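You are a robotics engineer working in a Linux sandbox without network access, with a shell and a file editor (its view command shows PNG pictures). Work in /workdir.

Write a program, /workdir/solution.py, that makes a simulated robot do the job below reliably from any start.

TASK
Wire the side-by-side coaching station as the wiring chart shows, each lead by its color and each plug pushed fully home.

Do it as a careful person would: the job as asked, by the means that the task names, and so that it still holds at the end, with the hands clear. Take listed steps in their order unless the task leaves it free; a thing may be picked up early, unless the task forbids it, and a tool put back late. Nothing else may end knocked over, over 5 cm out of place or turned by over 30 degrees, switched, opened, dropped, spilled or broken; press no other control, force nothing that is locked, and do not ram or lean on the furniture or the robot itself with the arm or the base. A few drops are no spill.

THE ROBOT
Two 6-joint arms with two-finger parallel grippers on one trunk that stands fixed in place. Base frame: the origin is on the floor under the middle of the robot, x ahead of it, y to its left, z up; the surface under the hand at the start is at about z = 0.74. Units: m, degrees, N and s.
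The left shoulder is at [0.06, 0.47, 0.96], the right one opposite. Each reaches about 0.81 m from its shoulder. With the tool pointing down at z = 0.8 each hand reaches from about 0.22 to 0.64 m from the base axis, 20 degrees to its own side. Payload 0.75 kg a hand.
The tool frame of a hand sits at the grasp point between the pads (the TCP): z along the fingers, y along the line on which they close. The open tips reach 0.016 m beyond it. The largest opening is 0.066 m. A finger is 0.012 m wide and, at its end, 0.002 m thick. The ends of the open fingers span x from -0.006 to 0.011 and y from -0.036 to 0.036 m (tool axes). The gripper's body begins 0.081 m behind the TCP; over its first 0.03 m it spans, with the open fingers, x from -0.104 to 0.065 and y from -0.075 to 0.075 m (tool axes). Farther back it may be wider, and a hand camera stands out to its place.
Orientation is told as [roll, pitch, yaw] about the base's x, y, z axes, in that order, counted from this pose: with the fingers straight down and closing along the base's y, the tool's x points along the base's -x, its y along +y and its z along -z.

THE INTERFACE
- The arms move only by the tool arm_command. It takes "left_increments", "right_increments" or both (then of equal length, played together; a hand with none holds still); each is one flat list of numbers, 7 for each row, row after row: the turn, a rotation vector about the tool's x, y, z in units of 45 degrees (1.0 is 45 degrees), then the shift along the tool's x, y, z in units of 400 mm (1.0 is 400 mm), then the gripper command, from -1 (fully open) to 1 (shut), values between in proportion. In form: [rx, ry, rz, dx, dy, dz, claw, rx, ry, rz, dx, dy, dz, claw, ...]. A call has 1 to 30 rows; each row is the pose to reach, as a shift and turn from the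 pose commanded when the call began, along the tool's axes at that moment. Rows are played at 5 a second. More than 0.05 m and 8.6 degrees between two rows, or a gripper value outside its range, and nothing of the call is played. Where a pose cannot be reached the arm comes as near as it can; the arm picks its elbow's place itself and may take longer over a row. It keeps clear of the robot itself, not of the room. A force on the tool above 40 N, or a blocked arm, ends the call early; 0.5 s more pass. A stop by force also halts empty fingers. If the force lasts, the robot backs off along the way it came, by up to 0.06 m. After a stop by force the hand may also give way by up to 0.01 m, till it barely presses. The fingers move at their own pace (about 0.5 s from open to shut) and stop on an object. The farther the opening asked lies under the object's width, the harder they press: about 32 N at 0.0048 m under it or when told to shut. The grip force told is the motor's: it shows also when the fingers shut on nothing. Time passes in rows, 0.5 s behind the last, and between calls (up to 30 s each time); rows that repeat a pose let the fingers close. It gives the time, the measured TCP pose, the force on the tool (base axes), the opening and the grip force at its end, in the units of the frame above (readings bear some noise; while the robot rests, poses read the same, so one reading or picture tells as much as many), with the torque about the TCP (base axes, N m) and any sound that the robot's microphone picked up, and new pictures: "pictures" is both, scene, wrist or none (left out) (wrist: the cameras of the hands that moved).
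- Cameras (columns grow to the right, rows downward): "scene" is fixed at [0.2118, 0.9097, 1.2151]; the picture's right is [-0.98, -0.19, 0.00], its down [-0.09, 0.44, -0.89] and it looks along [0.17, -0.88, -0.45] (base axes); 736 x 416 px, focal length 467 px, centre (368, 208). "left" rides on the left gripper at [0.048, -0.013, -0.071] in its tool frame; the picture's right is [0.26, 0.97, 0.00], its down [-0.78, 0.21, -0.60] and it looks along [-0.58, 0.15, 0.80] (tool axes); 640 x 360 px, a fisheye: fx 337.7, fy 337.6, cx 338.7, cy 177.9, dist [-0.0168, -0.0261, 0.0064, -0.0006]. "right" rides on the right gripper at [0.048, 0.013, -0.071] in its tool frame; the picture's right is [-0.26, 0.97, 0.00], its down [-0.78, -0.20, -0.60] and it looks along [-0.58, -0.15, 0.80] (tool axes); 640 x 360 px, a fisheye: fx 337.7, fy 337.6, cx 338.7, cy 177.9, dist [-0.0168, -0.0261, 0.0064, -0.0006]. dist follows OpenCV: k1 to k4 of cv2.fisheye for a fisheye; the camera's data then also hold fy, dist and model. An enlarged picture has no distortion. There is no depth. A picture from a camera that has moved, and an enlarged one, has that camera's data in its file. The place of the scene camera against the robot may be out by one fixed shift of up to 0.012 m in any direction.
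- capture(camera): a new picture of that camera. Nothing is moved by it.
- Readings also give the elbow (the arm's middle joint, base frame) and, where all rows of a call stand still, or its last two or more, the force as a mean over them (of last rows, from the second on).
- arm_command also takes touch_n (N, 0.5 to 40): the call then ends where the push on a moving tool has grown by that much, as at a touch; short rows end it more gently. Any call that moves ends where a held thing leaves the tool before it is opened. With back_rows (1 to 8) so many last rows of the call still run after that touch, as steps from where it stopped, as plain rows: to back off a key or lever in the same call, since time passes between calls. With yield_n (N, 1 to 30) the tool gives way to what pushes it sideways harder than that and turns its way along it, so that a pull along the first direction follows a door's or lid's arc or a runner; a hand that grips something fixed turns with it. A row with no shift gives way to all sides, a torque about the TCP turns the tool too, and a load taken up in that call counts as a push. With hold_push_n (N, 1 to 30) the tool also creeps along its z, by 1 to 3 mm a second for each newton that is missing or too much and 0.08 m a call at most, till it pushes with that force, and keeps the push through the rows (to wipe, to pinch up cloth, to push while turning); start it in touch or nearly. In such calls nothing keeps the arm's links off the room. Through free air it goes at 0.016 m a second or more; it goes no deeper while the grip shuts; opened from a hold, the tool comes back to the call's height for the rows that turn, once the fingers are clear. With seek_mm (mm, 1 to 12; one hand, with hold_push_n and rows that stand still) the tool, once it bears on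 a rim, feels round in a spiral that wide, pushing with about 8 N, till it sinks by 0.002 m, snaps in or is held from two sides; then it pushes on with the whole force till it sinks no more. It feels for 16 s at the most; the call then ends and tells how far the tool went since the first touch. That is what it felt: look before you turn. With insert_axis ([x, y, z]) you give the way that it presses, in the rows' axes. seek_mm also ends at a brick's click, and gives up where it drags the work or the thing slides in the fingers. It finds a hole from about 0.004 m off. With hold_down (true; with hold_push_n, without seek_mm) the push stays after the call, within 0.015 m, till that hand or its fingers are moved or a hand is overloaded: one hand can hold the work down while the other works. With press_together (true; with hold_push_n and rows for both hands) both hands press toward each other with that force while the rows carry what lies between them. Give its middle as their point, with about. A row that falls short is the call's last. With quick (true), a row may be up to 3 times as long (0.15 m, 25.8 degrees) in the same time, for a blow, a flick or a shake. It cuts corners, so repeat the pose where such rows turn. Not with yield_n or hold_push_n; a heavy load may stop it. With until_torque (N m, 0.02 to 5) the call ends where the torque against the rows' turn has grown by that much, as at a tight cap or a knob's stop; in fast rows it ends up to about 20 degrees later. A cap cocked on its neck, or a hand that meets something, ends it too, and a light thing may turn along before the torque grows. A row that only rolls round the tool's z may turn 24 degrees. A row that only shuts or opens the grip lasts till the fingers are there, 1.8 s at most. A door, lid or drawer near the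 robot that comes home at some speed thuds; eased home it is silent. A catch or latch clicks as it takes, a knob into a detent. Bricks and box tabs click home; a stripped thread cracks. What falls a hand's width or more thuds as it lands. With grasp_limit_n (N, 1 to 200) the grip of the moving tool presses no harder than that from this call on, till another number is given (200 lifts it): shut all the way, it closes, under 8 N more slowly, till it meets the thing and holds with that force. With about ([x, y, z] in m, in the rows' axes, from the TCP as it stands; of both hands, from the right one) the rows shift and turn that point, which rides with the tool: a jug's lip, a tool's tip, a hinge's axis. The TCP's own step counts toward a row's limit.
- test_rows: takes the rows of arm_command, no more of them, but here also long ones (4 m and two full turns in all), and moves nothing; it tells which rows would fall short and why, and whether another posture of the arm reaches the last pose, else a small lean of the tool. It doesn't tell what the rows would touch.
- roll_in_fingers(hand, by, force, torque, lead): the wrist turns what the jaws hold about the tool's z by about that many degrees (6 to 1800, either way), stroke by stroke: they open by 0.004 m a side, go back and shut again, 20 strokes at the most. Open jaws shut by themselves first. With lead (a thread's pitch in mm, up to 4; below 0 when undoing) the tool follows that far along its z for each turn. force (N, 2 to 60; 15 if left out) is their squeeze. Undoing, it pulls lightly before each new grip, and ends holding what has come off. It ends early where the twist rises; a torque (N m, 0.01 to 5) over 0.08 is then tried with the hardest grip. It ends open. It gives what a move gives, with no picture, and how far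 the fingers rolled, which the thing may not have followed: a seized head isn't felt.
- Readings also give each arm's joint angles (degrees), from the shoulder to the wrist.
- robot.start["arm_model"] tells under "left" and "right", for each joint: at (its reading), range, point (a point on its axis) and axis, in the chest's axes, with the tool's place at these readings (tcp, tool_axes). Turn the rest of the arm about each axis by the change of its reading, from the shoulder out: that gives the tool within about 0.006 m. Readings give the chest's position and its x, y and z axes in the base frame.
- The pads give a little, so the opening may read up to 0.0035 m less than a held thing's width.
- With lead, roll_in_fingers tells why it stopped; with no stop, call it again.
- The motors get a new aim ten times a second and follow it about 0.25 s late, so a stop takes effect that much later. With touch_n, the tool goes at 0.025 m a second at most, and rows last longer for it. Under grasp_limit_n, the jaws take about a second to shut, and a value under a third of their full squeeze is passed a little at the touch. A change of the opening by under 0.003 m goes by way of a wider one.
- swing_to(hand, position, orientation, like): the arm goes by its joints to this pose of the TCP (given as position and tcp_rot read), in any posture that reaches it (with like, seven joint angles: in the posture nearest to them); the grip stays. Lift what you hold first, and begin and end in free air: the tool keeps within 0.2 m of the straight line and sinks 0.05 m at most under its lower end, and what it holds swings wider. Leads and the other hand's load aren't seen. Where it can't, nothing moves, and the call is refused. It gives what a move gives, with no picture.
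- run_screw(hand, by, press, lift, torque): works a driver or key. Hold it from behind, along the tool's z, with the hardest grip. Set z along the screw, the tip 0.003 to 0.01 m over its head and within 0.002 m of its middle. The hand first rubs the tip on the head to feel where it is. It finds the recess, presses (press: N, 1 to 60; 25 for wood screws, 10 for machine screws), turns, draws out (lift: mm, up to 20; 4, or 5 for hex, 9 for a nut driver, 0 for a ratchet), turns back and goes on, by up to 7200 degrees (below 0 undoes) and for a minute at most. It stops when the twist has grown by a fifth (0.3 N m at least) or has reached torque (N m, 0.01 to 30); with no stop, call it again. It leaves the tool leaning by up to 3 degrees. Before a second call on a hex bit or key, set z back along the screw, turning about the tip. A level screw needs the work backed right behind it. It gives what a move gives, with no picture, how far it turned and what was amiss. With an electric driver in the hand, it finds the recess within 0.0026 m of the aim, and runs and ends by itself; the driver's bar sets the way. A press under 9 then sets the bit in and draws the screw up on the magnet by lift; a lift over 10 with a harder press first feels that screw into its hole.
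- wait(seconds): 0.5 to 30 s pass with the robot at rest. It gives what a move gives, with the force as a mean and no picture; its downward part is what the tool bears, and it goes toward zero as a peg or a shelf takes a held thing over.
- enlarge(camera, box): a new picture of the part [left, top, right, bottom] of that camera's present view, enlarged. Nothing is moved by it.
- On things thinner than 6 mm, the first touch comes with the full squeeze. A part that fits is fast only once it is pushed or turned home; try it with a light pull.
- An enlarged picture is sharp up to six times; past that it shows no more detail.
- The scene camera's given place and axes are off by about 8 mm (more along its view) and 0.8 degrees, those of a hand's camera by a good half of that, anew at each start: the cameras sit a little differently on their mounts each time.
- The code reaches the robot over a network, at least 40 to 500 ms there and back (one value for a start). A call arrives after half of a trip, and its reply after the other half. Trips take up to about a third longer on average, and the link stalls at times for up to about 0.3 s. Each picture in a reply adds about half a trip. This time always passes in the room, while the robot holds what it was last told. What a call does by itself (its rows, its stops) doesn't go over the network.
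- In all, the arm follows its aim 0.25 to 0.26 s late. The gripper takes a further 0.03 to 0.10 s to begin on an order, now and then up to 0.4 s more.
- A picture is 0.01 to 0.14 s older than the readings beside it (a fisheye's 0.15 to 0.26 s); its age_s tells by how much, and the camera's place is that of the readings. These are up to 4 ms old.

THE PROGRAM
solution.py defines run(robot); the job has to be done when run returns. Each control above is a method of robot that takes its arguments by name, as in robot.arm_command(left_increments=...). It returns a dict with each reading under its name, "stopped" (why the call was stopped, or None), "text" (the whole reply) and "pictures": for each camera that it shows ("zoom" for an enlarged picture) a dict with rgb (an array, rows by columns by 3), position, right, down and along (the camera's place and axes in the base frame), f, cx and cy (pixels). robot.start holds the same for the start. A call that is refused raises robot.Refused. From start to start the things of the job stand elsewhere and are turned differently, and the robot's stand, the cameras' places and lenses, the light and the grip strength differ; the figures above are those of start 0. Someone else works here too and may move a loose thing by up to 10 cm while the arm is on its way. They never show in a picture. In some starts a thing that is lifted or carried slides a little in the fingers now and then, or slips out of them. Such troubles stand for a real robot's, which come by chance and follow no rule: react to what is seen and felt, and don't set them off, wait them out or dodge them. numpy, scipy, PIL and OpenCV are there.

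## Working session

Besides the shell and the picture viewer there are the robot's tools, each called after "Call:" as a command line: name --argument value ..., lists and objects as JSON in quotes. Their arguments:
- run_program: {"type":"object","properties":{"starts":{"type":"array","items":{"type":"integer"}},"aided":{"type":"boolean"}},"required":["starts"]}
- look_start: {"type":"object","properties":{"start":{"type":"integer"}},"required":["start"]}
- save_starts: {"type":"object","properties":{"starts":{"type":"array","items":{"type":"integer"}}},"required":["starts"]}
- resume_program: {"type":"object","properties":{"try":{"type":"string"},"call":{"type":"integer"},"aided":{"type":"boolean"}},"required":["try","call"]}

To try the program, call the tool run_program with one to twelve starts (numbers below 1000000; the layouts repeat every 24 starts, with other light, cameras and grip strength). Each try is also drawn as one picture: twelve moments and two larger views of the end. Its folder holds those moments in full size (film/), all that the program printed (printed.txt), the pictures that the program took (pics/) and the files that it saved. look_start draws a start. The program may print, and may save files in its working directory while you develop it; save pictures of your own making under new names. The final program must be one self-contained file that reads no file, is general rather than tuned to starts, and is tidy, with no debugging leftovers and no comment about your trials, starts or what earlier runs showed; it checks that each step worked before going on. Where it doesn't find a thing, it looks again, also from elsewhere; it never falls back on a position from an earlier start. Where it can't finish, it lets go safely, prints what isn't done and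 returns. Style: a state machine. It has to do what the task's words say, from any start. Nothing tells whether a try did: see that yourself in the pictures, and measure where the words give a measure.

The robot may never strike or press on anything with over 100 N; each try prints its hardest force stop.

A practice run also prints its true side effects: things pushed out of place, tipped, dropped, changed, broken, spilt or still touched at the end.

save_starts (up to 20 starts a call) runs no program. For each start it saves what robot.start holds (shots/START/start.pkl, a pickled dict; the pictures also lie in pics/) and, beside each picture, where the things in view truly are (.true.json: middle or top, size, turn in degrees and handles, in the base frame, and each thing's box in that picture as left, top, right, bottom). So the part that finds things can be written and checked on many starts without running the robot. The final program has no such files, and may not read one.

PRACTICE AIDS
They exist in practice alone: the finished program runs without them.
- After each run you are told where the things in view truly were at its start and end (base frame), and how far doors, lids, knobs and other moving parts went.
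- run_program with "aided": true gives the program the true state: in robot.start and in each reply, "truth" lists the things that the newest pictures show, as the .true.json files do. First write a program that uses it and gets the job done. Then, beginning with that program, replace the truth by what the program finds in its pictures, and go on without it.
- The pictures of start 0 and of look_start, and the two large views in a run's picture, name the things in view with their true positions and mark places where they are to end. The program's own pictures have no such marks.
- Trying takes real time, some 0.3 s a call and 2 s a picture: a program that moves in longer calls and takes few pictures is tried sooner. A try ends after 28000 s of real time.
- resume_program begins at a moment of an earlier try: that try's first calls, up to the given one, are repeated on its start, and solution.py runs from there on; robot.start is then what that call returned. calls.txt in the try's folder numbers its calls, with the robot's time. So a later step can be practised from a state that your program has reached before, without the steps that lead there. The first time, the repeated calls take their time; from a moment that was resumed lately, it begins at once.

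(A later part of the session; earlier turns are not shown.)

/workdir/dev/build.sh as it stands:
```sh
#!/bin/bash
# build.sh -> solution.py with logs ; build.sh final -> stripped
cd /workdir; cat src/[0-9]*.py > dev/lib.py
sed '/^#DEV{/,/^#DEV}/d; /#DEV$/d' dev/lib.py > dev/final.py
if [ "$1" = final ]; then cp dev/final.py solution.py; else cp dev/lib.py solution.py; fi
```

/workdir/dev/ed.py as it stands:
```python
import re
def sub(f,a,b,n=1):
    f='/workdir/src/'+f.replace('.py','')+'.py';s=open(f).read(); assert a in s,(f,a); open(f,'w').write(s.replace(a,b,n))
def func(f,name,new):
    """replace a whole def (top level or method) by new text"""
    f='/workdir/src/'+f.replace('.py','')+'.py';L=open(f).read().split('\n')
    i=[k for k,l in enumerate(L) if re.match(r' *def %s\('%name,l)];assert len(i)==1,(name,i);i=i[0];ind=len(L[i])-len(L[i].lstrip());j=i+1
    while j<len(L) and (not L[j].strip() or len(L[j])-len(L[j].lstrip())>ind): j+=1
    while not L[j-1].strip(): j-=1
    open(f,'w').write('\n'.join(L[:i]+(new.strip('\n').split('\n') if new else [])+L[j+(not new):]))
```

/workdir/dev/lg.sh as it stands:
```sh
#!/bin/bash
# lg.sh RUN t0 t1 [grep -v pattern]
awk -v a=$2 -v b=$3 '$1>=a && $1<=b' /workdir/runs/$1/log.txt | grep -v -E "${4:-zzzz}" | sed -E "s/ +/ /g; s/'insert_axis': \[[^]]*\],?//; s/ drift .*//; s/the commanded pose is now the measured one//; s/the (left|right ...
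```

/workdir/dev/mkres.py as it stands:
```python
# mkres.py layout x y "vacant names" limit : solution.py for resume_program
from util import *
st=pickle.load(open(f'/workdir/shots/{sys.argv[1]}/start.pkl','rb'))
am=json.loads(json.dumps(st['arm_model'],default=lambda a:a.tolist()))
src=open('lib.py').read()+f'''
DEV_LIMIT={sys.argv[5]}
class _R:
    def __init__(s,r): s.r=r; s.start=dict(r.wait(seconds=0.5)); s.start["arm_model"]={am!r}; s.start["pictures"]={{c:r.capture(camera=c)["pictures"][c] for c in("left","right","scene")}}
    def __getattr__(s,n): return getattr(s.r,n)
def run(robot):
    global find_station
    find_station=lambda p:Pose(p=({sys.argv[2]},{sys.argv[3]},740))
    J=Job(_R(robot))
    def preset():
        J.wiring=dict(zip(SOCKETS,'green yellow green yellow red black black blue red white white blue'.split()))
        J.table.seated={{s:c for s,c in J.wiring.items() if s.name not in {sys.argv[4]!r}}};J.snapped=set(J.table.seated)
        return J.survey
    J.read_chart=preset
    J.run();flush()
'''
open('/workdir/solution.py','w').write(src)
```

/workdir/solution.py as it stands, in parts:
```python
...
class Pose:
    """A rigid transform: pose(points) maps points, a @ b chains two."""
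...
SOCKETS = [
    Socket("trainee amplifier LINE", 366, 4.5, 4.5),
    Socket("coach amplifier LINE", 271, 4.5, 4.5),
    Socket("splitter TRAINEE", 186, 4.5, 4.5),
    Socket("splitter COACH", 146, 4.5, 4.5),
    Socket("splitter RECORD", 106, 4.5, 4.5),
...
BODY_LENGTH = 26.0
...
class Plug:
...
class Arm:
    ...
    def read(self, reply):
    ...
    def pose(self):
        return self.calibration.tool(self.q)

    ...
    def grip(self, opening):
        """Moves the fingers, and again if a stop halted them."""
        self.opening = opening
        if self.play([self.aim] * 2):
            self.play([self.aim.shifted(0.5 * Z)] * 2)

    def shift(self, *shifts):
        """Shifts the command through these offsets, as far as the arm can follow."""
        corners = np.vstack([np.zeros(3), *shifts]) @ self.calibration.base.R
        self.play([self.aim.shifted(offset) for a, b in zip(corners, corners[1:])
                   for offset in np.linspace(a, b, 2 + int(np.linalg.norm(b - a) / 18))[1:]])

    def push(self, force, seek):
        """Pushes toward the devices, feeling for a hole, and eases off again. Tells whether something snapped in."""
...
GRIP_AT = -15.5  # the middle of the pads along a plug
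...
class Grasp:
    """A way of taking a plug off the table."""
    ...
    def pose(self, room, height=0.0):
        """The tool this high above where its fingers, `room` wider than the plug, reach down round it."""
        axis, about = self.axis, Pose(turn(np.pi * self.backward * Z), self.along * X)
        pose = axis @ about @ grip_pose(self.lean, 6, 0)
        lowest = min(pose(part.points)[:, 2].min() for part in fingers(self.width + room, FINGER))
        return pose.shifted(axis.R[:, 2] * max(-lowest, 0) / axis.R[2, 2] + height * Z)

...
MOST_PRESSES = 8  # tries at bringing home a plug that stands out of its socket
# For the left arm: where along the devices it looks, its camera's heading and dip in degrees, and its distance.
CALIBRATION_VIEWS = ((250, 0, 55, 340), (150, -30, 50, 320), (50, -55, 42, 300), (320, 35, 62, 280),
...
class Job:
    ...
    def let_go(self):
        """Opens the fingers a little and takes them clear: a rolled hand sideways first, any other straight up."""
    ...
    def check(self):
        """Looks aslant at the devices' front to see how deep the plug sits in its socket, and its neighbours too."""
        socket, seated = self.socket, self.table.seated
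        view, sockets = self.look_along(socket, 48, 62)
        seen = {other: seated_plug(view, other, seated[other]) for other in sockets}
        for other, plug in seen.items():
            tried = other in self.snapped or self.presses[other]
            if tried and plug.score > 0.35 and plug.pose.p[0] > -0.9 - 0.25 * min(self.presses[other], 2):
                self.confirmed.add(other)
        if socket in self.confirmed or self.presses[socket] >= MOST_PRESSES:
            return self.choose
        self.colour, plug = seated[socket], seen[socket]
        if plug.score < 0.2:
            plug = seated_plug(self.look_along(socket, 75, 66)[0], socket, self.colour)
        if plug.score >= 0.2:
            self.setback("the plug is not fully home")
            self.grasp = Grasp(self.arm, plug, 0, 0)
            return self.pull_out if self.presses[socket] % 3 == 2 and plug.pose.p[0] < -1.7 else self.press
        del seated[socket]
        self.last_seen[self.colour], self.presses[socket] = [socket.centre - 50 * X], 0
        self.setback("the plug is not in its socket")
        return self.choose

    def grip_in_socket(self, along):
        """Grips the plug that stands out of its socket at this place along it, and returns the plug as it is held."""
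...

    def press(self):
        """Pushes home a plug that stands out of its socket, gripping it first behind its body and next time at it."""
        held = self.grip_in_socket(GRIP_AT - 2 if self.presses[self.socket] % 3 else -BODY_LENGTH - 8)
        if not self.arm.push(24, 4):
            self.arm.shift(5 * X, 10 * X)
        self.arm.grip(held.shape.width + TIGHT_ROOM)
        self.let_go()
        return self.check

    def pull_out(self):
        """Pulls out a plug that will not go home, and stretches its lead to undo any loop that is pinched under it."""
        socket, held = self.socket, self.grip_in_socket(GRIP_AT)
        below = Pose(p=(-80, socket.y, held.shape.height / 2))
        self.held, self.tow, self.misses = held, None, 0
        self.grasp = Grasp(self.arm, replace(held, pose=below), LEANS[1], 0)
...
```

```bash
cd /workdir/dev; ./lg.sh 024_start104 600 910 "zzz" | grep -E "== press|seat|located|hold_push|gap [0-9]\.|gap [12]" | cut -c1-150
```

```text
 600.8 #30 r [ -40.4 -342.9 58.2] F [-2.4 -0.1 2.1] gap 27.6   [-0.01 -0.07 0.39 -0.92 -0.46 1.18] [1.11 1.22 0.67]
 601.8 #31 r [ -37.1 -343.9 40.4] F [-2.3 -0.3 1.7] gap 27.6   [-0.01 -0.1 0.14 -0.16 -0.1 0.14] [ 0.44 0.23 -0.2 ]
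 602.6 #32 r [ -33.4 -343.9 39.3] F [-2.9 -1. 2.2] gap 27.6   [-0.03 -0.03 -0.08 -0.05 0.25 0.02] [ 0.12 0.29 -0.3 ]
 603.8 #33 r [ -33. -343.6 39.1] F [-5.3 0.7 1.6] gap 9.9 
 621.0 #34 r [ -32.5 -346.1 41.6] F [-11.4 9.7 -4. ] gap 5.9 {'hold_push_n': 24, 'seek_mm': 4, } went: [0.0001, -0.0027, 0.0031]
 621.8 #35 r [ -33.7 -347.5 39.4] F [ 5.2 7. -3.5] gap 5.9 
 622.8 #36 r [ -33.5 -347.1 40.5] F [-12. 4.6 -3.5] gap 5.9 
 624.0 #37 r [ -32.6 -350.1 41. ] F [-11.4 1.9 -1.1] gap 22.0 
 630.6 located 150 195 2 2
 630.6 seat 0.54 [ 0.22 -0.26 -0.4 ] hub USB
 630.6 seat 0.52 [ 0.27 0.45 -0.69] hub VOICE
 633.5 located 143 199 0 0
 633.5 seat 0.54 [ 0.36 0.01 -0.53] recorder USB
 633.5 seat 0.63 [ 0.35 -0.35 -0.01] hub USB
 633.5 == press white hub USB 1.0
 637.2 #44 r [ -48.7 -304.3 69.9] F [1.2 0.6 1.9] gap 29.1   [ 0.13 -0.58 -0.26 -0.98 0.06 1.26] [-3.33 0. -4.97]
 638.2 #45 r [ -41.3 -304.8 56.9] F [-2.2 0.3 2.5] gap 29.1   [ 0.04 -0.3 0.36 -0.01 -0.56 -0.02] [ 0.04 -0.49 -1.05]
 639.4 #46 r [ -37. -305.8 39.7] F [-3.3 -0.4 2.5] gap 29.1   [ 0.08 -0.27 0.14 0.76 -0.05 -0.94] [ 0.38 -1.41 -1.24]
 640.2 #47 r [ -33.3 -304.9 39.1] F [-3.2 -0.9 0.3] gap 29.1   [-0.03 -0.18 0.09 0.59 -0.08 -0.5 ] [ 0.06 -0.53 -0.86]
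 641.4 #48 r [ -33.3 -304.6 38.8] F [-3.5 0.6 2.1] gap 5.9 
 658.6 #49 r [ -32.7 -304.5 36.6] F [-5.8 2. -4. ] gap 5.9 {'hold_push_n': 24, 'seek_mm': 4, } went: [0.0003, -0.0002, -0.0009]
 659.4 #50 r [ -33.3 -303.6 36.6] F [ 8.3 -2.3 -1.8] gap 5.9 
 660.4 #51 r [ -33.1 -302.9 38.1] F [-9.7 -0.6 -2.7] gap 5.9 
 661.6 #52 r [ -28.1 -301.4 40.6] F [-1.5 0.6 -0.2] gap 22.9 
 668.3 located 164 218 0 0
 668.3 seat 0.58 [ 0.22 0.04 -0.6 ] recorder USB
 668.3 seat 0.67 [ 0.08 -0.17 -0.42] hub USB
 671.2 located 141 184 0 0
 671.2 seat 0.53 [-0.01 0.13 -0.3 ] recorder INPUT
 671.2 seat 0.61 [ 0.14 -0.29 -0.04] recorder USB
 671.2 == press white recorder USB 2.0
 675.0 #59 r [ -48.1 -231.4 68.8] F [-0.4 -0.2 0. ] gap 28.8   [ 0.05 -0.86 0.01 -0.21 -0.16 0.28] [-2.51 -1.11 -6.07]
 676.0 #60 r [ -42.3 -229.9 56. ] F [-2.9 -0.9 1.5] gap 28.8   [-0.21 -0.38 0.26 0.36 -0.47 -0.56] [-0.69 0.37 -1.87]
 677.0 #61 r [ -38.1 -230.2 40.4] F [-3.1 -0.5 1.9] gap 28.8   [ 0.14 -0.01 -0.09 -0.84 0.18 0.91] [-0.5 0.08 -0.51]
 677.9 #62 r [ -33.2 -230.5 39.1] F [-2.4 -0.8 1.6] gap 28.8   [ 0.13 -0.18 0.14 -0.46 0.01 0.27] [ 0.41 -0.22 -0.83]
 679.1 #63 r [ -33.2 -230. 38.7] F [-7. 0.8 3.4] gap 10.5 
 696.4 #64 r [ -32.8 -226.6 39.6] F [-9.8 -7.2 0.7] gap 5.9 {'hold_push_n': 24, 'seek_mm': 4, } went: [0.0001, 0.0032, 0.0011]
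 697.2 #65 r [ -33.7 -225.1 37.8] F [ 6. -7.9 2.8] gap 5.9 
 698.2 #66 r [ -33.9 -224.1 39. ] F [-11. -10.4 -1.1] gap 5.9 
 700.2 #67 r [ -33.7 -224.9 39.4] F [-1.2 -1.2 -0.3] gap 22.9 
 707.1 located 147 234 0 0
 707.1 seat 0.51 [ 0.09 0.05 -0.44] recorder INPUT
 707.1 seat 0.48 [-1.01 0.23 0. ] recorder USB
 710.0 located 133 181 0 0
 710.0 seat 0.65 [ 0.18 0.49 -0.8 ] console AUDIO
 710.0 seat 0.55 [ 0.38 -0.15 -0.3 ] console NET
 710.0 == press blue console NET 2.0
 714.0 #74 r [-47.5 -95.2 73.5] F [ 0.1 -1.8 1.5] gap 27.9   [ 0.02 -0.08 -0.18 0.07 0.04 0.1 ] [-0.81 -1.03 -1.45]
 715.0 #75 r [-41.6 -93.9 59.2] F [-2. -3.2 1.2] gap 27.9   [-0.07 -0.06 0.43 0.16 -0.61 -0.24] [1.15 0.27 1.25]
 716.0 #76 r [-38.7 -93.7 41.4] F [-3.3 -2.2 1.7] gap 27.9   [-0.14 -0.04 0.23 0.09 -0.44 -0.25] [0.05 0.46 0.53]
 716.8 #77 r [-34.1 -93.5 40. ] F [-2.4 -1.9 2.3] gap 27.9   [ 0.11 0.03 -0.11 -0.1 0.54 0.36] [0.59 0.63 0.04]
 718.0 #78 r [-33.8 -93.3 39.9] F [-3.9 -2.4 3.1] gap 13.6 
 735.2 #79 r [-31.9 -93. 40.6] F [-9.1 -2.2 -4.3] gap 13.6 {'hold_push_n': 24, 'seek_mm': 4, } went: [0.0016, -0.0001, 0.0014]
 736.0 #80 r [-32.3 -92.7 39.2] F [ 1.6 -1. 3.5] gap 13.6 
 737.0 #81 r [-32. -91.7 38.9] F [-15.2 -9.8 5.1] gap 13.6 
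 738.2 #82 r [-27.9 -88.9 41.4] F [-3.6 -2.6 0.3] gap 22.0 
 745.0 located 140 183 0 0
 745.0 seat 0.65 [ 0.19 0.66 -0.97] console AUDIO
 745.0 seat 0.54 [-0.32 0.15 -0.81] console NET
 747.6 located 154 203 0 0
 747.6 seat 0.54 [-0.14 0.95 -0.44] splitter PHONE
 747.6 seat 0.59 [-0.01 0.17 -0.09] console AUDIO
 747.6 == press black console AUDIO 1.0
 751.6 #89 r [-46.7 -24.7 75.8] F [-0.3 0.2 1.7] gap 27.9   [ 0.01 0.11 -0.12 0.36 -0.04 -0.54] [ 0.36 -0.86 0.63]
 752.6 #90 r [-43.6 -23.4 59.3] F [-2.5 -2.9 1.7] gap 27.9   [-0.12 0.17 -0.09 0.18 -0.04 -0.17] [-0.47 0.42 1.15]
 753.6 #91 r [-39.9 -23.5 42. ] F [-2.7 -2.4 2.1] gap 27.9   [-0.09 0.21 -0.24 0.08 0.15 -0.15] [-0.81 0.3 0.86]
 754.5 #92 r [-34.6 -23.5 40. ] F [-3.1 -3.3 0.8] gap 27.9   [ 0.11 -0.02 0.04 -0.33 0.21 0.46] [ 0.45 0.33 -0.16]
 755.7 #93 r [-34.1 -23.6 39.4] F [-4.7 -3.4 0.9] gap 13.6 
 773.1 #94 r [-32.6 -23.3 40.3] F [-11.5 -1.6 -4.8] gap 13.6 {'hold_push_n': 24, 'seek_mm': 4, } went: [0.0015, -0.0001, 0.0014]
 773.9 #95 r [-33. -22.6 38.2] F [-1.6 -0.2 3.7] gap 13.6 
 774.9 #96 r [-32.7 -21.7 38.5] F [-14.4 -9.2 1.1] gap 13.6 
 776.1 #97 r [-24.2 -19.3 44.6] F [-3. -3.4 0.9] gap 21.7 
 782.5 located 158 196 0 0
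 782.5 seat 0.56 [-0.11 1.02 -0.79] splitter PHONE
 782.5 seat 0.6 [-0.5 0.24 -0.48] console AUDIO
 785.5 located 186 229 0 0
 785.5 seat 0.56 [ 0.11 0.48 -0.4 ] splitter COACH
 785.5 seat 0.58 [ 0.15 0.45 -0.52] splitter RECORD
 785.5 seat 0.55 [-0.1 0.54 -0.55] splitter PHONE
 785.5 == press black splitter PHONE 2.0
 789.5 #104 r [-47.7 64.8 74.7] F [-0.3 -0.2 1.7] gap 27.9   [ 0.03 -0.03 0.14 -0.09 -0.69 -0.03] [-0.47 -1.74 0.01]
 790.5 #105 r [-43.2 67.3 58.4] F [-2.9 -2.7 1.4] gap 27.9   [-0.08 -0.13 0.41 -0. -0.42 0.1 ] [-0.01 0.79 0.69]
 791.6 #106 r [-38.3 66.9 40.7] F [-2.7 -4. 1.4] gap 27.9   [ 0.03 -0.22 0.47 -0.07 -0.34 0.28] [0.85 0.38 0.03]
 792.4 #107 r [-34.3 67.2 39.8] F [-1.6 -3.4 2.2] gap 27.9   [ 0.01 -0.11 0.2 0.13 0.06 -0.1 ] [0.92 0.69 0.15]
 793.6 #108 r [-34. 67.1 39.6] F [-5.8 -5.9 1.6] gap 13.6 
 810.8 #109 r [-32.5 67.7 38.4] F [-18.9 -10. 3.7] gap 13.6 {'hold_push_n': 24, 'seek_mm': 4, } went: [0.0014, 0.0002, -0.0009]
 811.6 #110 r [-32.9 68.4 37.9] F [-7.9 -6.8 3.6] gap 13.6 
 812.6 #111 r [-32.4 70.7 36.1] F [-20.9 -18.5 9. ] gap 13.6 
 813.6 #112 r [-23.1 71.2 38.3] F [-4.1 -3.9 2. ] gap 21.7 
 820.2 located 187 230 0 0
 820.2 seat 0.59 [ 0.07 0.46 -0.3 ] splitter COACH
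 820.2 seat 0.58 [ 0.05 0.25 -0.26] splitter RECORD
 820.2 seat 0.47 [-1.5 0.84 -1.26] splitter PHONE
 820.2 == press black splitter PHONE 3.0
 824.0 #117 r [-30.4 65.7 75.2] F [0.7 0.6 1.5] gap 27.9   [ 0.11 -0.03 0.27 0.25 -0.37 -0.24] [ 1.73 -1.11 1.22]
 825.0 #118 r [-28.4 66.8 57. ] F [-3.1 -4.1 1.1] gap 27.9   [ 0.02 -0.1 0.27 -0.27 -0.39 0.28] [-0.3 -0.07 0.03]
 826.0 #119 r [-24.3 68.1 41.2] F [-3. -3. 1.2] gap 27.9   [-0.05 0.2 -0.16 -0.07 0.35 0.11] [-0.24 1.28 1.22]
 826.8 #120 r [-20.6 66.7 38.8] F [-3.8 -4.5 0.5] gap 27.9   [ 0.06 0.21 -0.45 -0.19 0.48 0.29] [-0.49 -0.17 -0.2 ]
 828.0 #121 r [-20.2 67. 38.7] F [-2.1 -1.3 4. ] gap 13.9 
 845.2 #122 r [-18.4 67.4 39.5] F [-7.8 -6.2 -8.2] gap 13.9 {'hold_push_n': 24, 'seek_mm': 4, } went: [0.0013, -0.0002, 0.0006]
 846.0 #123 r [-18.7 67.5 39.2] F [ 2.5 -2.3 -4.3] gap 13.9 
 847.0 #124 r [-18.4 68.2 39.2] F [-15.7 -17.8 -0.2] gap 13.9 
 848.2 #125 r [-13.6 71.4 43.8] F [-4. -7.3 0.1] gap 22.3 
 855.2 located 194 234 0 0
 855.2 seat 0.59 [ 0.15 0.57 -0.38] splitter COACH
 855.2 seat 0.59 [ 0.07 0.26 -0.24] splitter RECORD
 855.2 seat 0.55 [-0.5 0.48 -0.57] splitter PHONE
 858.7 located 197 225 0 0
 858.7 seat 0.46 [ 0.29 0.51 -0.57] coach amplifier LINE
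 858.7 seat 0.61 [ 0.17 0.27 -0.28] splitter TRAINEE
 858.7 == press green splitter TRAINEE 1.0
 866.3 #133 l [-47.7 189.6 68.4] F [ 1.3 -0.1 1.4] gap 25.4   [ 0.1 -0.47 -0.49 0.3 0.27 0.12] [-0.82 3.33 -6.56]
 867.1 #134 l [-42.5 188.3 55. ] F [-2.3 2.5 1. ] gap 25.4   [ 0.02 -0.45 0.25 0.37 -0.54 -0.26] [ 0.38 2.03 -2.95]
 868.1 #135 l [-38.1 187.2 39.3] F [-2.8 3.5 1. ] gap 25.4   [ 0.11 -0.35 0.36 -0.08 -0.38 0.19] [ 0.81 0.96 -1.69]
 868.9 #136 l [-34.4 186.6 38.2] F [-2.9 3.7 2.1] gap 25.4   [ 0.08 -0.25 0.12 -0.06 0.08 -0.07] [ 0.53 0.3 -1.76]
 870.1 #137 l [-35.3 185. 37.9] F [-5. 2.9 2.2] gap 5.9 
 887.3 #138 l [-34.8 183. 36. ] F [-10.8 -0.1 4.4] gap 5.9 {'hold_push_n': 24, 'seek_mm': 4, } went: [0.0002, -0.0008, -0.0008]
 888.1 #139 l [-35.1 182.8 36.6] F [-2.6 0.7 -2. ] gap 5.9 
 889.1 #140 l [-34.6 182.1 36.7] F [-18.3 12.5 3.4] gap 5.9 
 891.6 #141 l [-35.3 182.3 36.1] F [-0.2 -1.7 0.8] gap 18.9 
 892.8 #142 l [-34.9 182.4 36.3] F [ 2.3 -2.1 -0.9] gap 28.8 
 894.4 #143 l [-33.3 183.8 85.6] F [ 3.2 -3.2 -1.3] gap 28.8 
 898.6 located 149 202 0 0
 898.6 seat 0.57 [ 0.02 -0.48 -0.55] splitter TRAINEE
 898.6 seat 0.59 [ 0.22 -0.41 -0.41] splitter COACH
 898.6 seat 0.53 [-0.24 -0.39 0.27] splitter RECORD
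 902.0 located 212 253 0 0
 902.0 seat 0.58 [ 0.84 -0.11 -1.02] trainee amplifier LINE
 902.0 seat 0.48 [ 0.78 -0.13 -0.45] coach amplifier LINE
```

```bash
cd /workdir/dev; python - <<'E'
from ed import *
func('80_job','press','''
    def press(self):
        """Pushes home a plug that stands out of its socket. One that sticks is also wiggled, from behind its body at first."""
        socket, short = self.socket, -self.grasp.plug.pose.p[0]
        sticks = short > STUCK_AT and (self.presses[socket] or socket not in self.snapped)
        self.grip_in_socket(-BODY_LENGTH - 8 if sticks and self.presses[socket] % 3 == 0 else GRIP_AT - 2)
        if sticks:
            self.arm.push(24, 4)
        else:
            self.arm.shift(*[(min(short, 6) + beyond) * X for beyond in (0, 3, 6, 9, 9, 9, 2)])
        self.arm.grip(30)
        self.let_go()
        return self.check
''')
sub('80_job','plug.pose.p[0] < -1.7 else','-plug.pose.p[0] > STUCK_AT else')
sub('80_job','plug.pose.p[0] > -0.9 - 0.25 * min(self.presses[other], 2)','-plug.pose.p[0] < np.interp(self.presses[other], (1, 3), (0.9, 1.4))')
sub('80_job','# For the left arm: where','STUCK_AT = 1.7  # a plug that stands out farther than this is not merely askew\n# For the left arm: where')
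E
./build.sh; python mkres.py 8 484 -112 "" 1100; python - <<'E'
s=open('/workdir/solution.py').read()
s=s.replace("J.snapped=set(J.table.seated)\n        return J.survey","""J.snapped=set(J.table.seated)
        for i in (11,9,7,5,2,0):
            so=SOCKETS[i];J.socket=so;J.colour=J.wiring[so];J.grasp=Grasp(J.arm,Plug(J.colour,Pose(p=so.centre)),0,0)
            J.grip_in_socket(GRIP_AT);x0=J.arm.pose.p[0]
            for k in range(9):
                if J.arm.pose.p[0]>x0-3.5: J.arm.shift(-2*X)
            J.arm.grip(30);J.let_go()
        J.presses.clear()
        return J.choose""")
open('/workdir/solution.py','w').write(s)
E
```

```text
(no output)
```

Call:
resume_program --try "023_start104" --call 300

```text
start 104: the program ran to its end; ended at 899 s after 229 calls; force stops 0; side effects: none; picture: runs/025_start104/film.png
truly, at the start (base frame, m): green lead middle [0.26, 0.237, 0.743]; green plug middle [0.296, 0.367, 0.746], turned -25.0 degrees; green plug middle [0.339, 0.346, 0.746], turned -25.0 degrees; black lead middle [0.273, -0.243, 0.743]; black plug middle [0.254, -0.109, 0.746], turned -2.0 degrees; black plug middle [0.302, -0.111, 0.746], turned -2.0 degrees; white lead middle [0.244, -0.495, 0.742]; white plug middle [0.255, -0.362, 0.745], turned -15.0 degrees; white plug middle [0.301, -0.375, 0.745], turned -15.0 degrees; yellow lead middle [0.448, 0.206, 0.743]; yellow plug middle [0.423, 0.337, 0.746], turned 4.0 degrees; yellow plug middle [0.471, 0.341, 0.746], turned 4.0 degrees; red lead middle [0.339, -0.146, 0.743]; red plug middle [0.344, -0.008, 0.746], turned -20.0 degrees; red plug middle [0.389, -0.025, 0.746], turned -20.0 degrees; blue lead middle [0.339, -0.404, 0.743]
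truly, at the end (base frame, m): green lead middle [0.343, 0.164, 0.753]; green plug middle [0.469, 0.254, 0.768], turned -89.0 degrees; green plug middle [0.469, 0.075, 0.768], turned -90.0 degrees; black lead middle [0.338, -0.092, 0.752]; black plug middle [0.468, -0.045, 0.767], turned -90.0 degrees; black plug middle [0.468, -0.135, 0.768], turned -90.0 degrees; white lead middle [0.337, -0.385, 0.752]; white plug middle [0.466, -0.341, 0.767], turned -90.0 degrees; white plug middle [0.466, -0.415, 0.768], turned -90.0 degrees; yellow lead middle [0.339, 0.099, 0.752]; yellow plug middle [0.469, 0.035, 0.768], turned -90.0 degrees; red lead middle [0.364, -0.165, 0.75]; red plug middle [0.469, -0.005, 0.768], turned -89.0 degrees; red plug middle [0.469, -0.299, 0.768], turned -91.0 degrees; blue lead middle [0.361, -0.348, 0.753]; blue plug middle [0.468, -0.205, 0.767], turned -90.0 degrees
All plugs are home.
```

```bash
cd /workdir/dev; ./lg.sh 025_start104 680 910 "zzz" | grep -E "== press|seat|hold_push|gap [0-9]\.|gap 1|gap (29|30)" | cut -c1-130
```

```text
 680.7 #105 l [-22.3 185. 37.3] F [ 0.1 -1.3 0.8] gap 30.4 
 690.5 #112 l [-15.9 365.1 40.5] F [-3.5 -0.1 3. ] gap 10.5 
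 691.3 #113 l [-15.8 365.1 40.5] F [-3. 0. 2.7] gap 10.5 
 692.1 #114 l [-15.9 365. 40.4] F [ 1.1 -1.2 3.3] gap 10.5 
 692.9 #115 l [-15.9 365.1 40.2] F [ 3. -2.4 7.5] gap 10.5 
 693.7 #116 l [-16. 365. 40.2] F [ 7.7 -3.4 4.8] gap 10.5 
 694.6 #117 l [-16.1 365.1 40.2] F [11.5 -4.4 2.5] gap 10.5 
 695.4 #118 l [-18.5 365.3 39.8] F [12.3 -4.9 0.5] gap 10.5 
 696.2 #119 l [-22. 365.3 40.1] F [ 6.3 -3.1 3.5] gap 10.5 
 697.8 #120 l [-22.9 364.8 39.6] F [-1.5 1.5 -0.1] gap 30.4 
 704.3 seat 0.6 [-5.37 0.09 -0.58] trainee amplifier LINE
 704.3 seat 0.46 [ 0.53 -0.22 -0.38] coach amplifier LINE
 704.3 == press green trainee amplifier LINE 1.0
 712.5 #129 l [-23.7 365.4 39.1] F [-4.8 1.6 1.7] gap 10.5 
 714.5 #130 l [-20.4 364.6 35.7] F [-12.8 0.2 9.5] gap 10.5 
 716.5 #131 l [-20.4 364.7 35.8] F [ 0.7 0.5 -0.1] gap 30.4 
 723.5 seat 0.61 [-3.29 -0.15 -0.96] trainee amplifier LINE
 723.5 seat 0.46 [ 0.58 -0.12 -0.34] coach amplifier LINE
 723.5 == press green trainee amplifier LINE 2.0
 731.6 #140 l [-22.2 365.8 38.4] F [-5.9 1.2 2.3] gap 10.5 
 748.8 #141 l [-17.1 364.4 38.8] F [-11.1 5.9 -4.6] gap 10.5 {'hold_push_n': 24, 'seek_mm': 4, } went: [0.0048, -0.0009, 0.0005]
 749.6 #142 l [-17.3 364. 38.7] F [-2.6 6.7 0.2] gap 10.5 
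 750.9 #143 l [-18.9 356.4 39.1] F [ 0.8 0.3 -0.2] gap 30.4 
 758.2 seat 0.56 [ 0.44 -0.23 -0.47] trainee amplifier LINE
 758.2 seat 0.45 [ 0.61 -0.22 -0.37] coach amplifier LINE
 761.5 seat 0.59 [-5.78 -0.08 -0.65] splitter TRAINEE
 761.5 seat 0.59 [ 0.3 -0.45 -0.66] splitter COACH
 761.5 seat 0.54 [ 0.01 -0.7 -0.18] splitter RECORD
 761.5 == press green splitter TRAINEE 3.0
 769.7 #154 l [-24.3 185.5 39.4] F [-2.4 2.5 2.1] gap 10.5 
 771.8 #155 l [-21.6 184.2 35.5] F [-8.4 2.6 10.9] gap 10.5 
 773.8 #156 l [-21.3 184.4 35.5] F [ 2. -2.1 0.1] gap 30.4 
 781.1 seat 0.6 [-4.91 -0.36 -0.69] splitter TRAINEE
 781.1 seat 0.58 [ 0.29 -0.49 -0.76] splitter COACH
 781.1 seat 0.54 [-0.03 -0.7 -0.23] splitter RECORD
 781.1 == press green splitter TRAINEE 4.0
 789.1 #165 l [-22.6 184.7 39.2] F [-5. 5.6 1.6] gap 10.5 
 797.3 #166 l [-15.1 184.9 38.8] F [-4.1 2.7 5.3] gap 10.5 {'hold_push_n': 24, 'seek_mm': 4, } went: [0.0075, 0.0002, -0.0004] | s
 798.9 #167 l [-14.9 184.8 38.8] F [ 2.5 -1.2 0.4] gap 30.4 
 806.2 seat 0.57 [ 0.12 -0.35 -0.54] splitter TRAINEE
 806.2 seat 0.58 [ 0.22 -0.41 -0.54] splitter COACH
 806.2 seat 0.53 [ 0. -0.74 -0.34] splitter RECORD
 809.9 seat 0.53 [-3.46 -0.52 -1.27] splitter PHONE
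 809.9 seat 0.66 [ 0.27 -0.43 -0.9 ] console AUDIO
 809.9 == press black splitter PHONE 1.0
 821.5 #179 r [-21.8 66.5 37.8] F [-3.3 -2.4 5.3] gap 13.9 
 823.5 #180 r [-18.2 67.8 36.8] F [-7.2 -2.2 13.6] gap 13.9 
 824.7 #181 r [-14.8 67.5 36.9] F [0.2 1.5 1.7] gap 29.8 
 831.9 seat 0.56 [ 0.18 0.46 -0.27] splitter COACH
 831.9 seat 0.59 [ 0.13 0.35 -0.34] splitter RECORD
 831.9 seat 0.56 [-0.45 0.56 -0.38] splitter PHONE
 835.9 seat 0.52 [ 0.16 -0.28 -0.25] hub USB
 835.9 seat 0.61 [-3.8 -0.18 -0.47] hub VOICE
 835.9 == press blue hub VOICE 1.0
 844.1 #192 r [ -20.5 -343.7 38.8] F [-6. 1.4 3.8] gap 13.9 
 846.1 #193 r [ -15.9 -343.1 37.3] F [-11.1 -1.1 12.7] gap 13.9 
 847.3 #194 r [ -12.8 -343.7 38.1] F [-0.3 0.2 1.8] gap 29.8 
 854.0 seat 0.55 [ 0.35 -0.15 -0.45] hub USB
 854.0 seat 0.57 [-0.01 -0.08 -1.18] hub VOICE
 857.3 seat 0.54 [ 0.16 0.32 -0.72] recorder INPUT
 857.3 seat 0.61 [-3.55 -0.27 -0.27] recorder USB
 857.3 == press white recorder USB 1.0
 865.1 #205 r [ -21.6 -229.9 38.9] F [-6.6 0.3 4.1] gap 14.9 
 867.1 #206 r [ -17.3 -229. 36.8] F [-10.5 0.5 11.4] gap 14.9 
 868.3 #207 r [ -13.5 -230. 37.7] F [0.8 1.2 1.4] gap 29.8 
 875.2 seat 0.57 [ 0.11 0.21 -0.37] recorder INPUT
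 875.2 seat 0.64 [-0.28 0.05 -0.38] recorder USB
 877.8 seat 0.63 [ 0.25 0.63 -0.69] console AUDIO
 877.8 seat 0.52 [-6.79 -0.59 -0.13] console NET
 877.8 == press blue console NET 2.0
 885.7 #218 r [-24.5 -94.2 39.4] F [-1.5 -1.2 2.1] gap 13.9 
 887.7 #219 r [-17.7 -92.4 39. ] F [-10.9 -1.4 12.8] gap 13.9 
 888.9 #220 r [-15.2 -94.3 38.8] F [0.5 1. 0.9] gap 29.8 
 895.8 seat 0.65 [ 0.16 0.53 -0.88] console AUDIO
 895.8 seat 0.54 [-0.02 0.06 -0.46] console NET
```

```bash
cd /workdir/dev; python - <<'E'
from ed import *
func('80_job','press','''
    def press(self):
        """Pushes home a plug that stands out of its socket. One that sticks, as a round pin does, is wiggled too."""
        socket, plug = self.socket, self.grasp.plug
        short, tries, was_home = -plug.pose.p[0], self.presses[socket], socket in self.snapped
        sticks = short > STUCK_AT and (tries or plug.shape.round or not was_home)
        from_behind = sticks and tries % 3 == was_home
        self.grip_in_socket(-BODY_LENGTH - 8 if from_behind else GRIP_AT - 2)
        if sticks:
            self.arm.push(24, 4)
        else:
            self.arm.shift(*[(min(short, 6) + beyond) * X for beyond in (0, 3, 6, 9, 9, 9, 2)])
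        self.arm.grip(30)
        self.let_go()
        return self.check
''')
E
./build.sh; python lint.py | tail -5; cp -r ../src src_v8; tail -4 ../solution.py
```

```text
undefined colour top
undefined sides top
undefined y top
unused []
2089 lines; over 120: 53 max 146

def run(robot):
    Job(robot).run()
    flush()  #DEV
```

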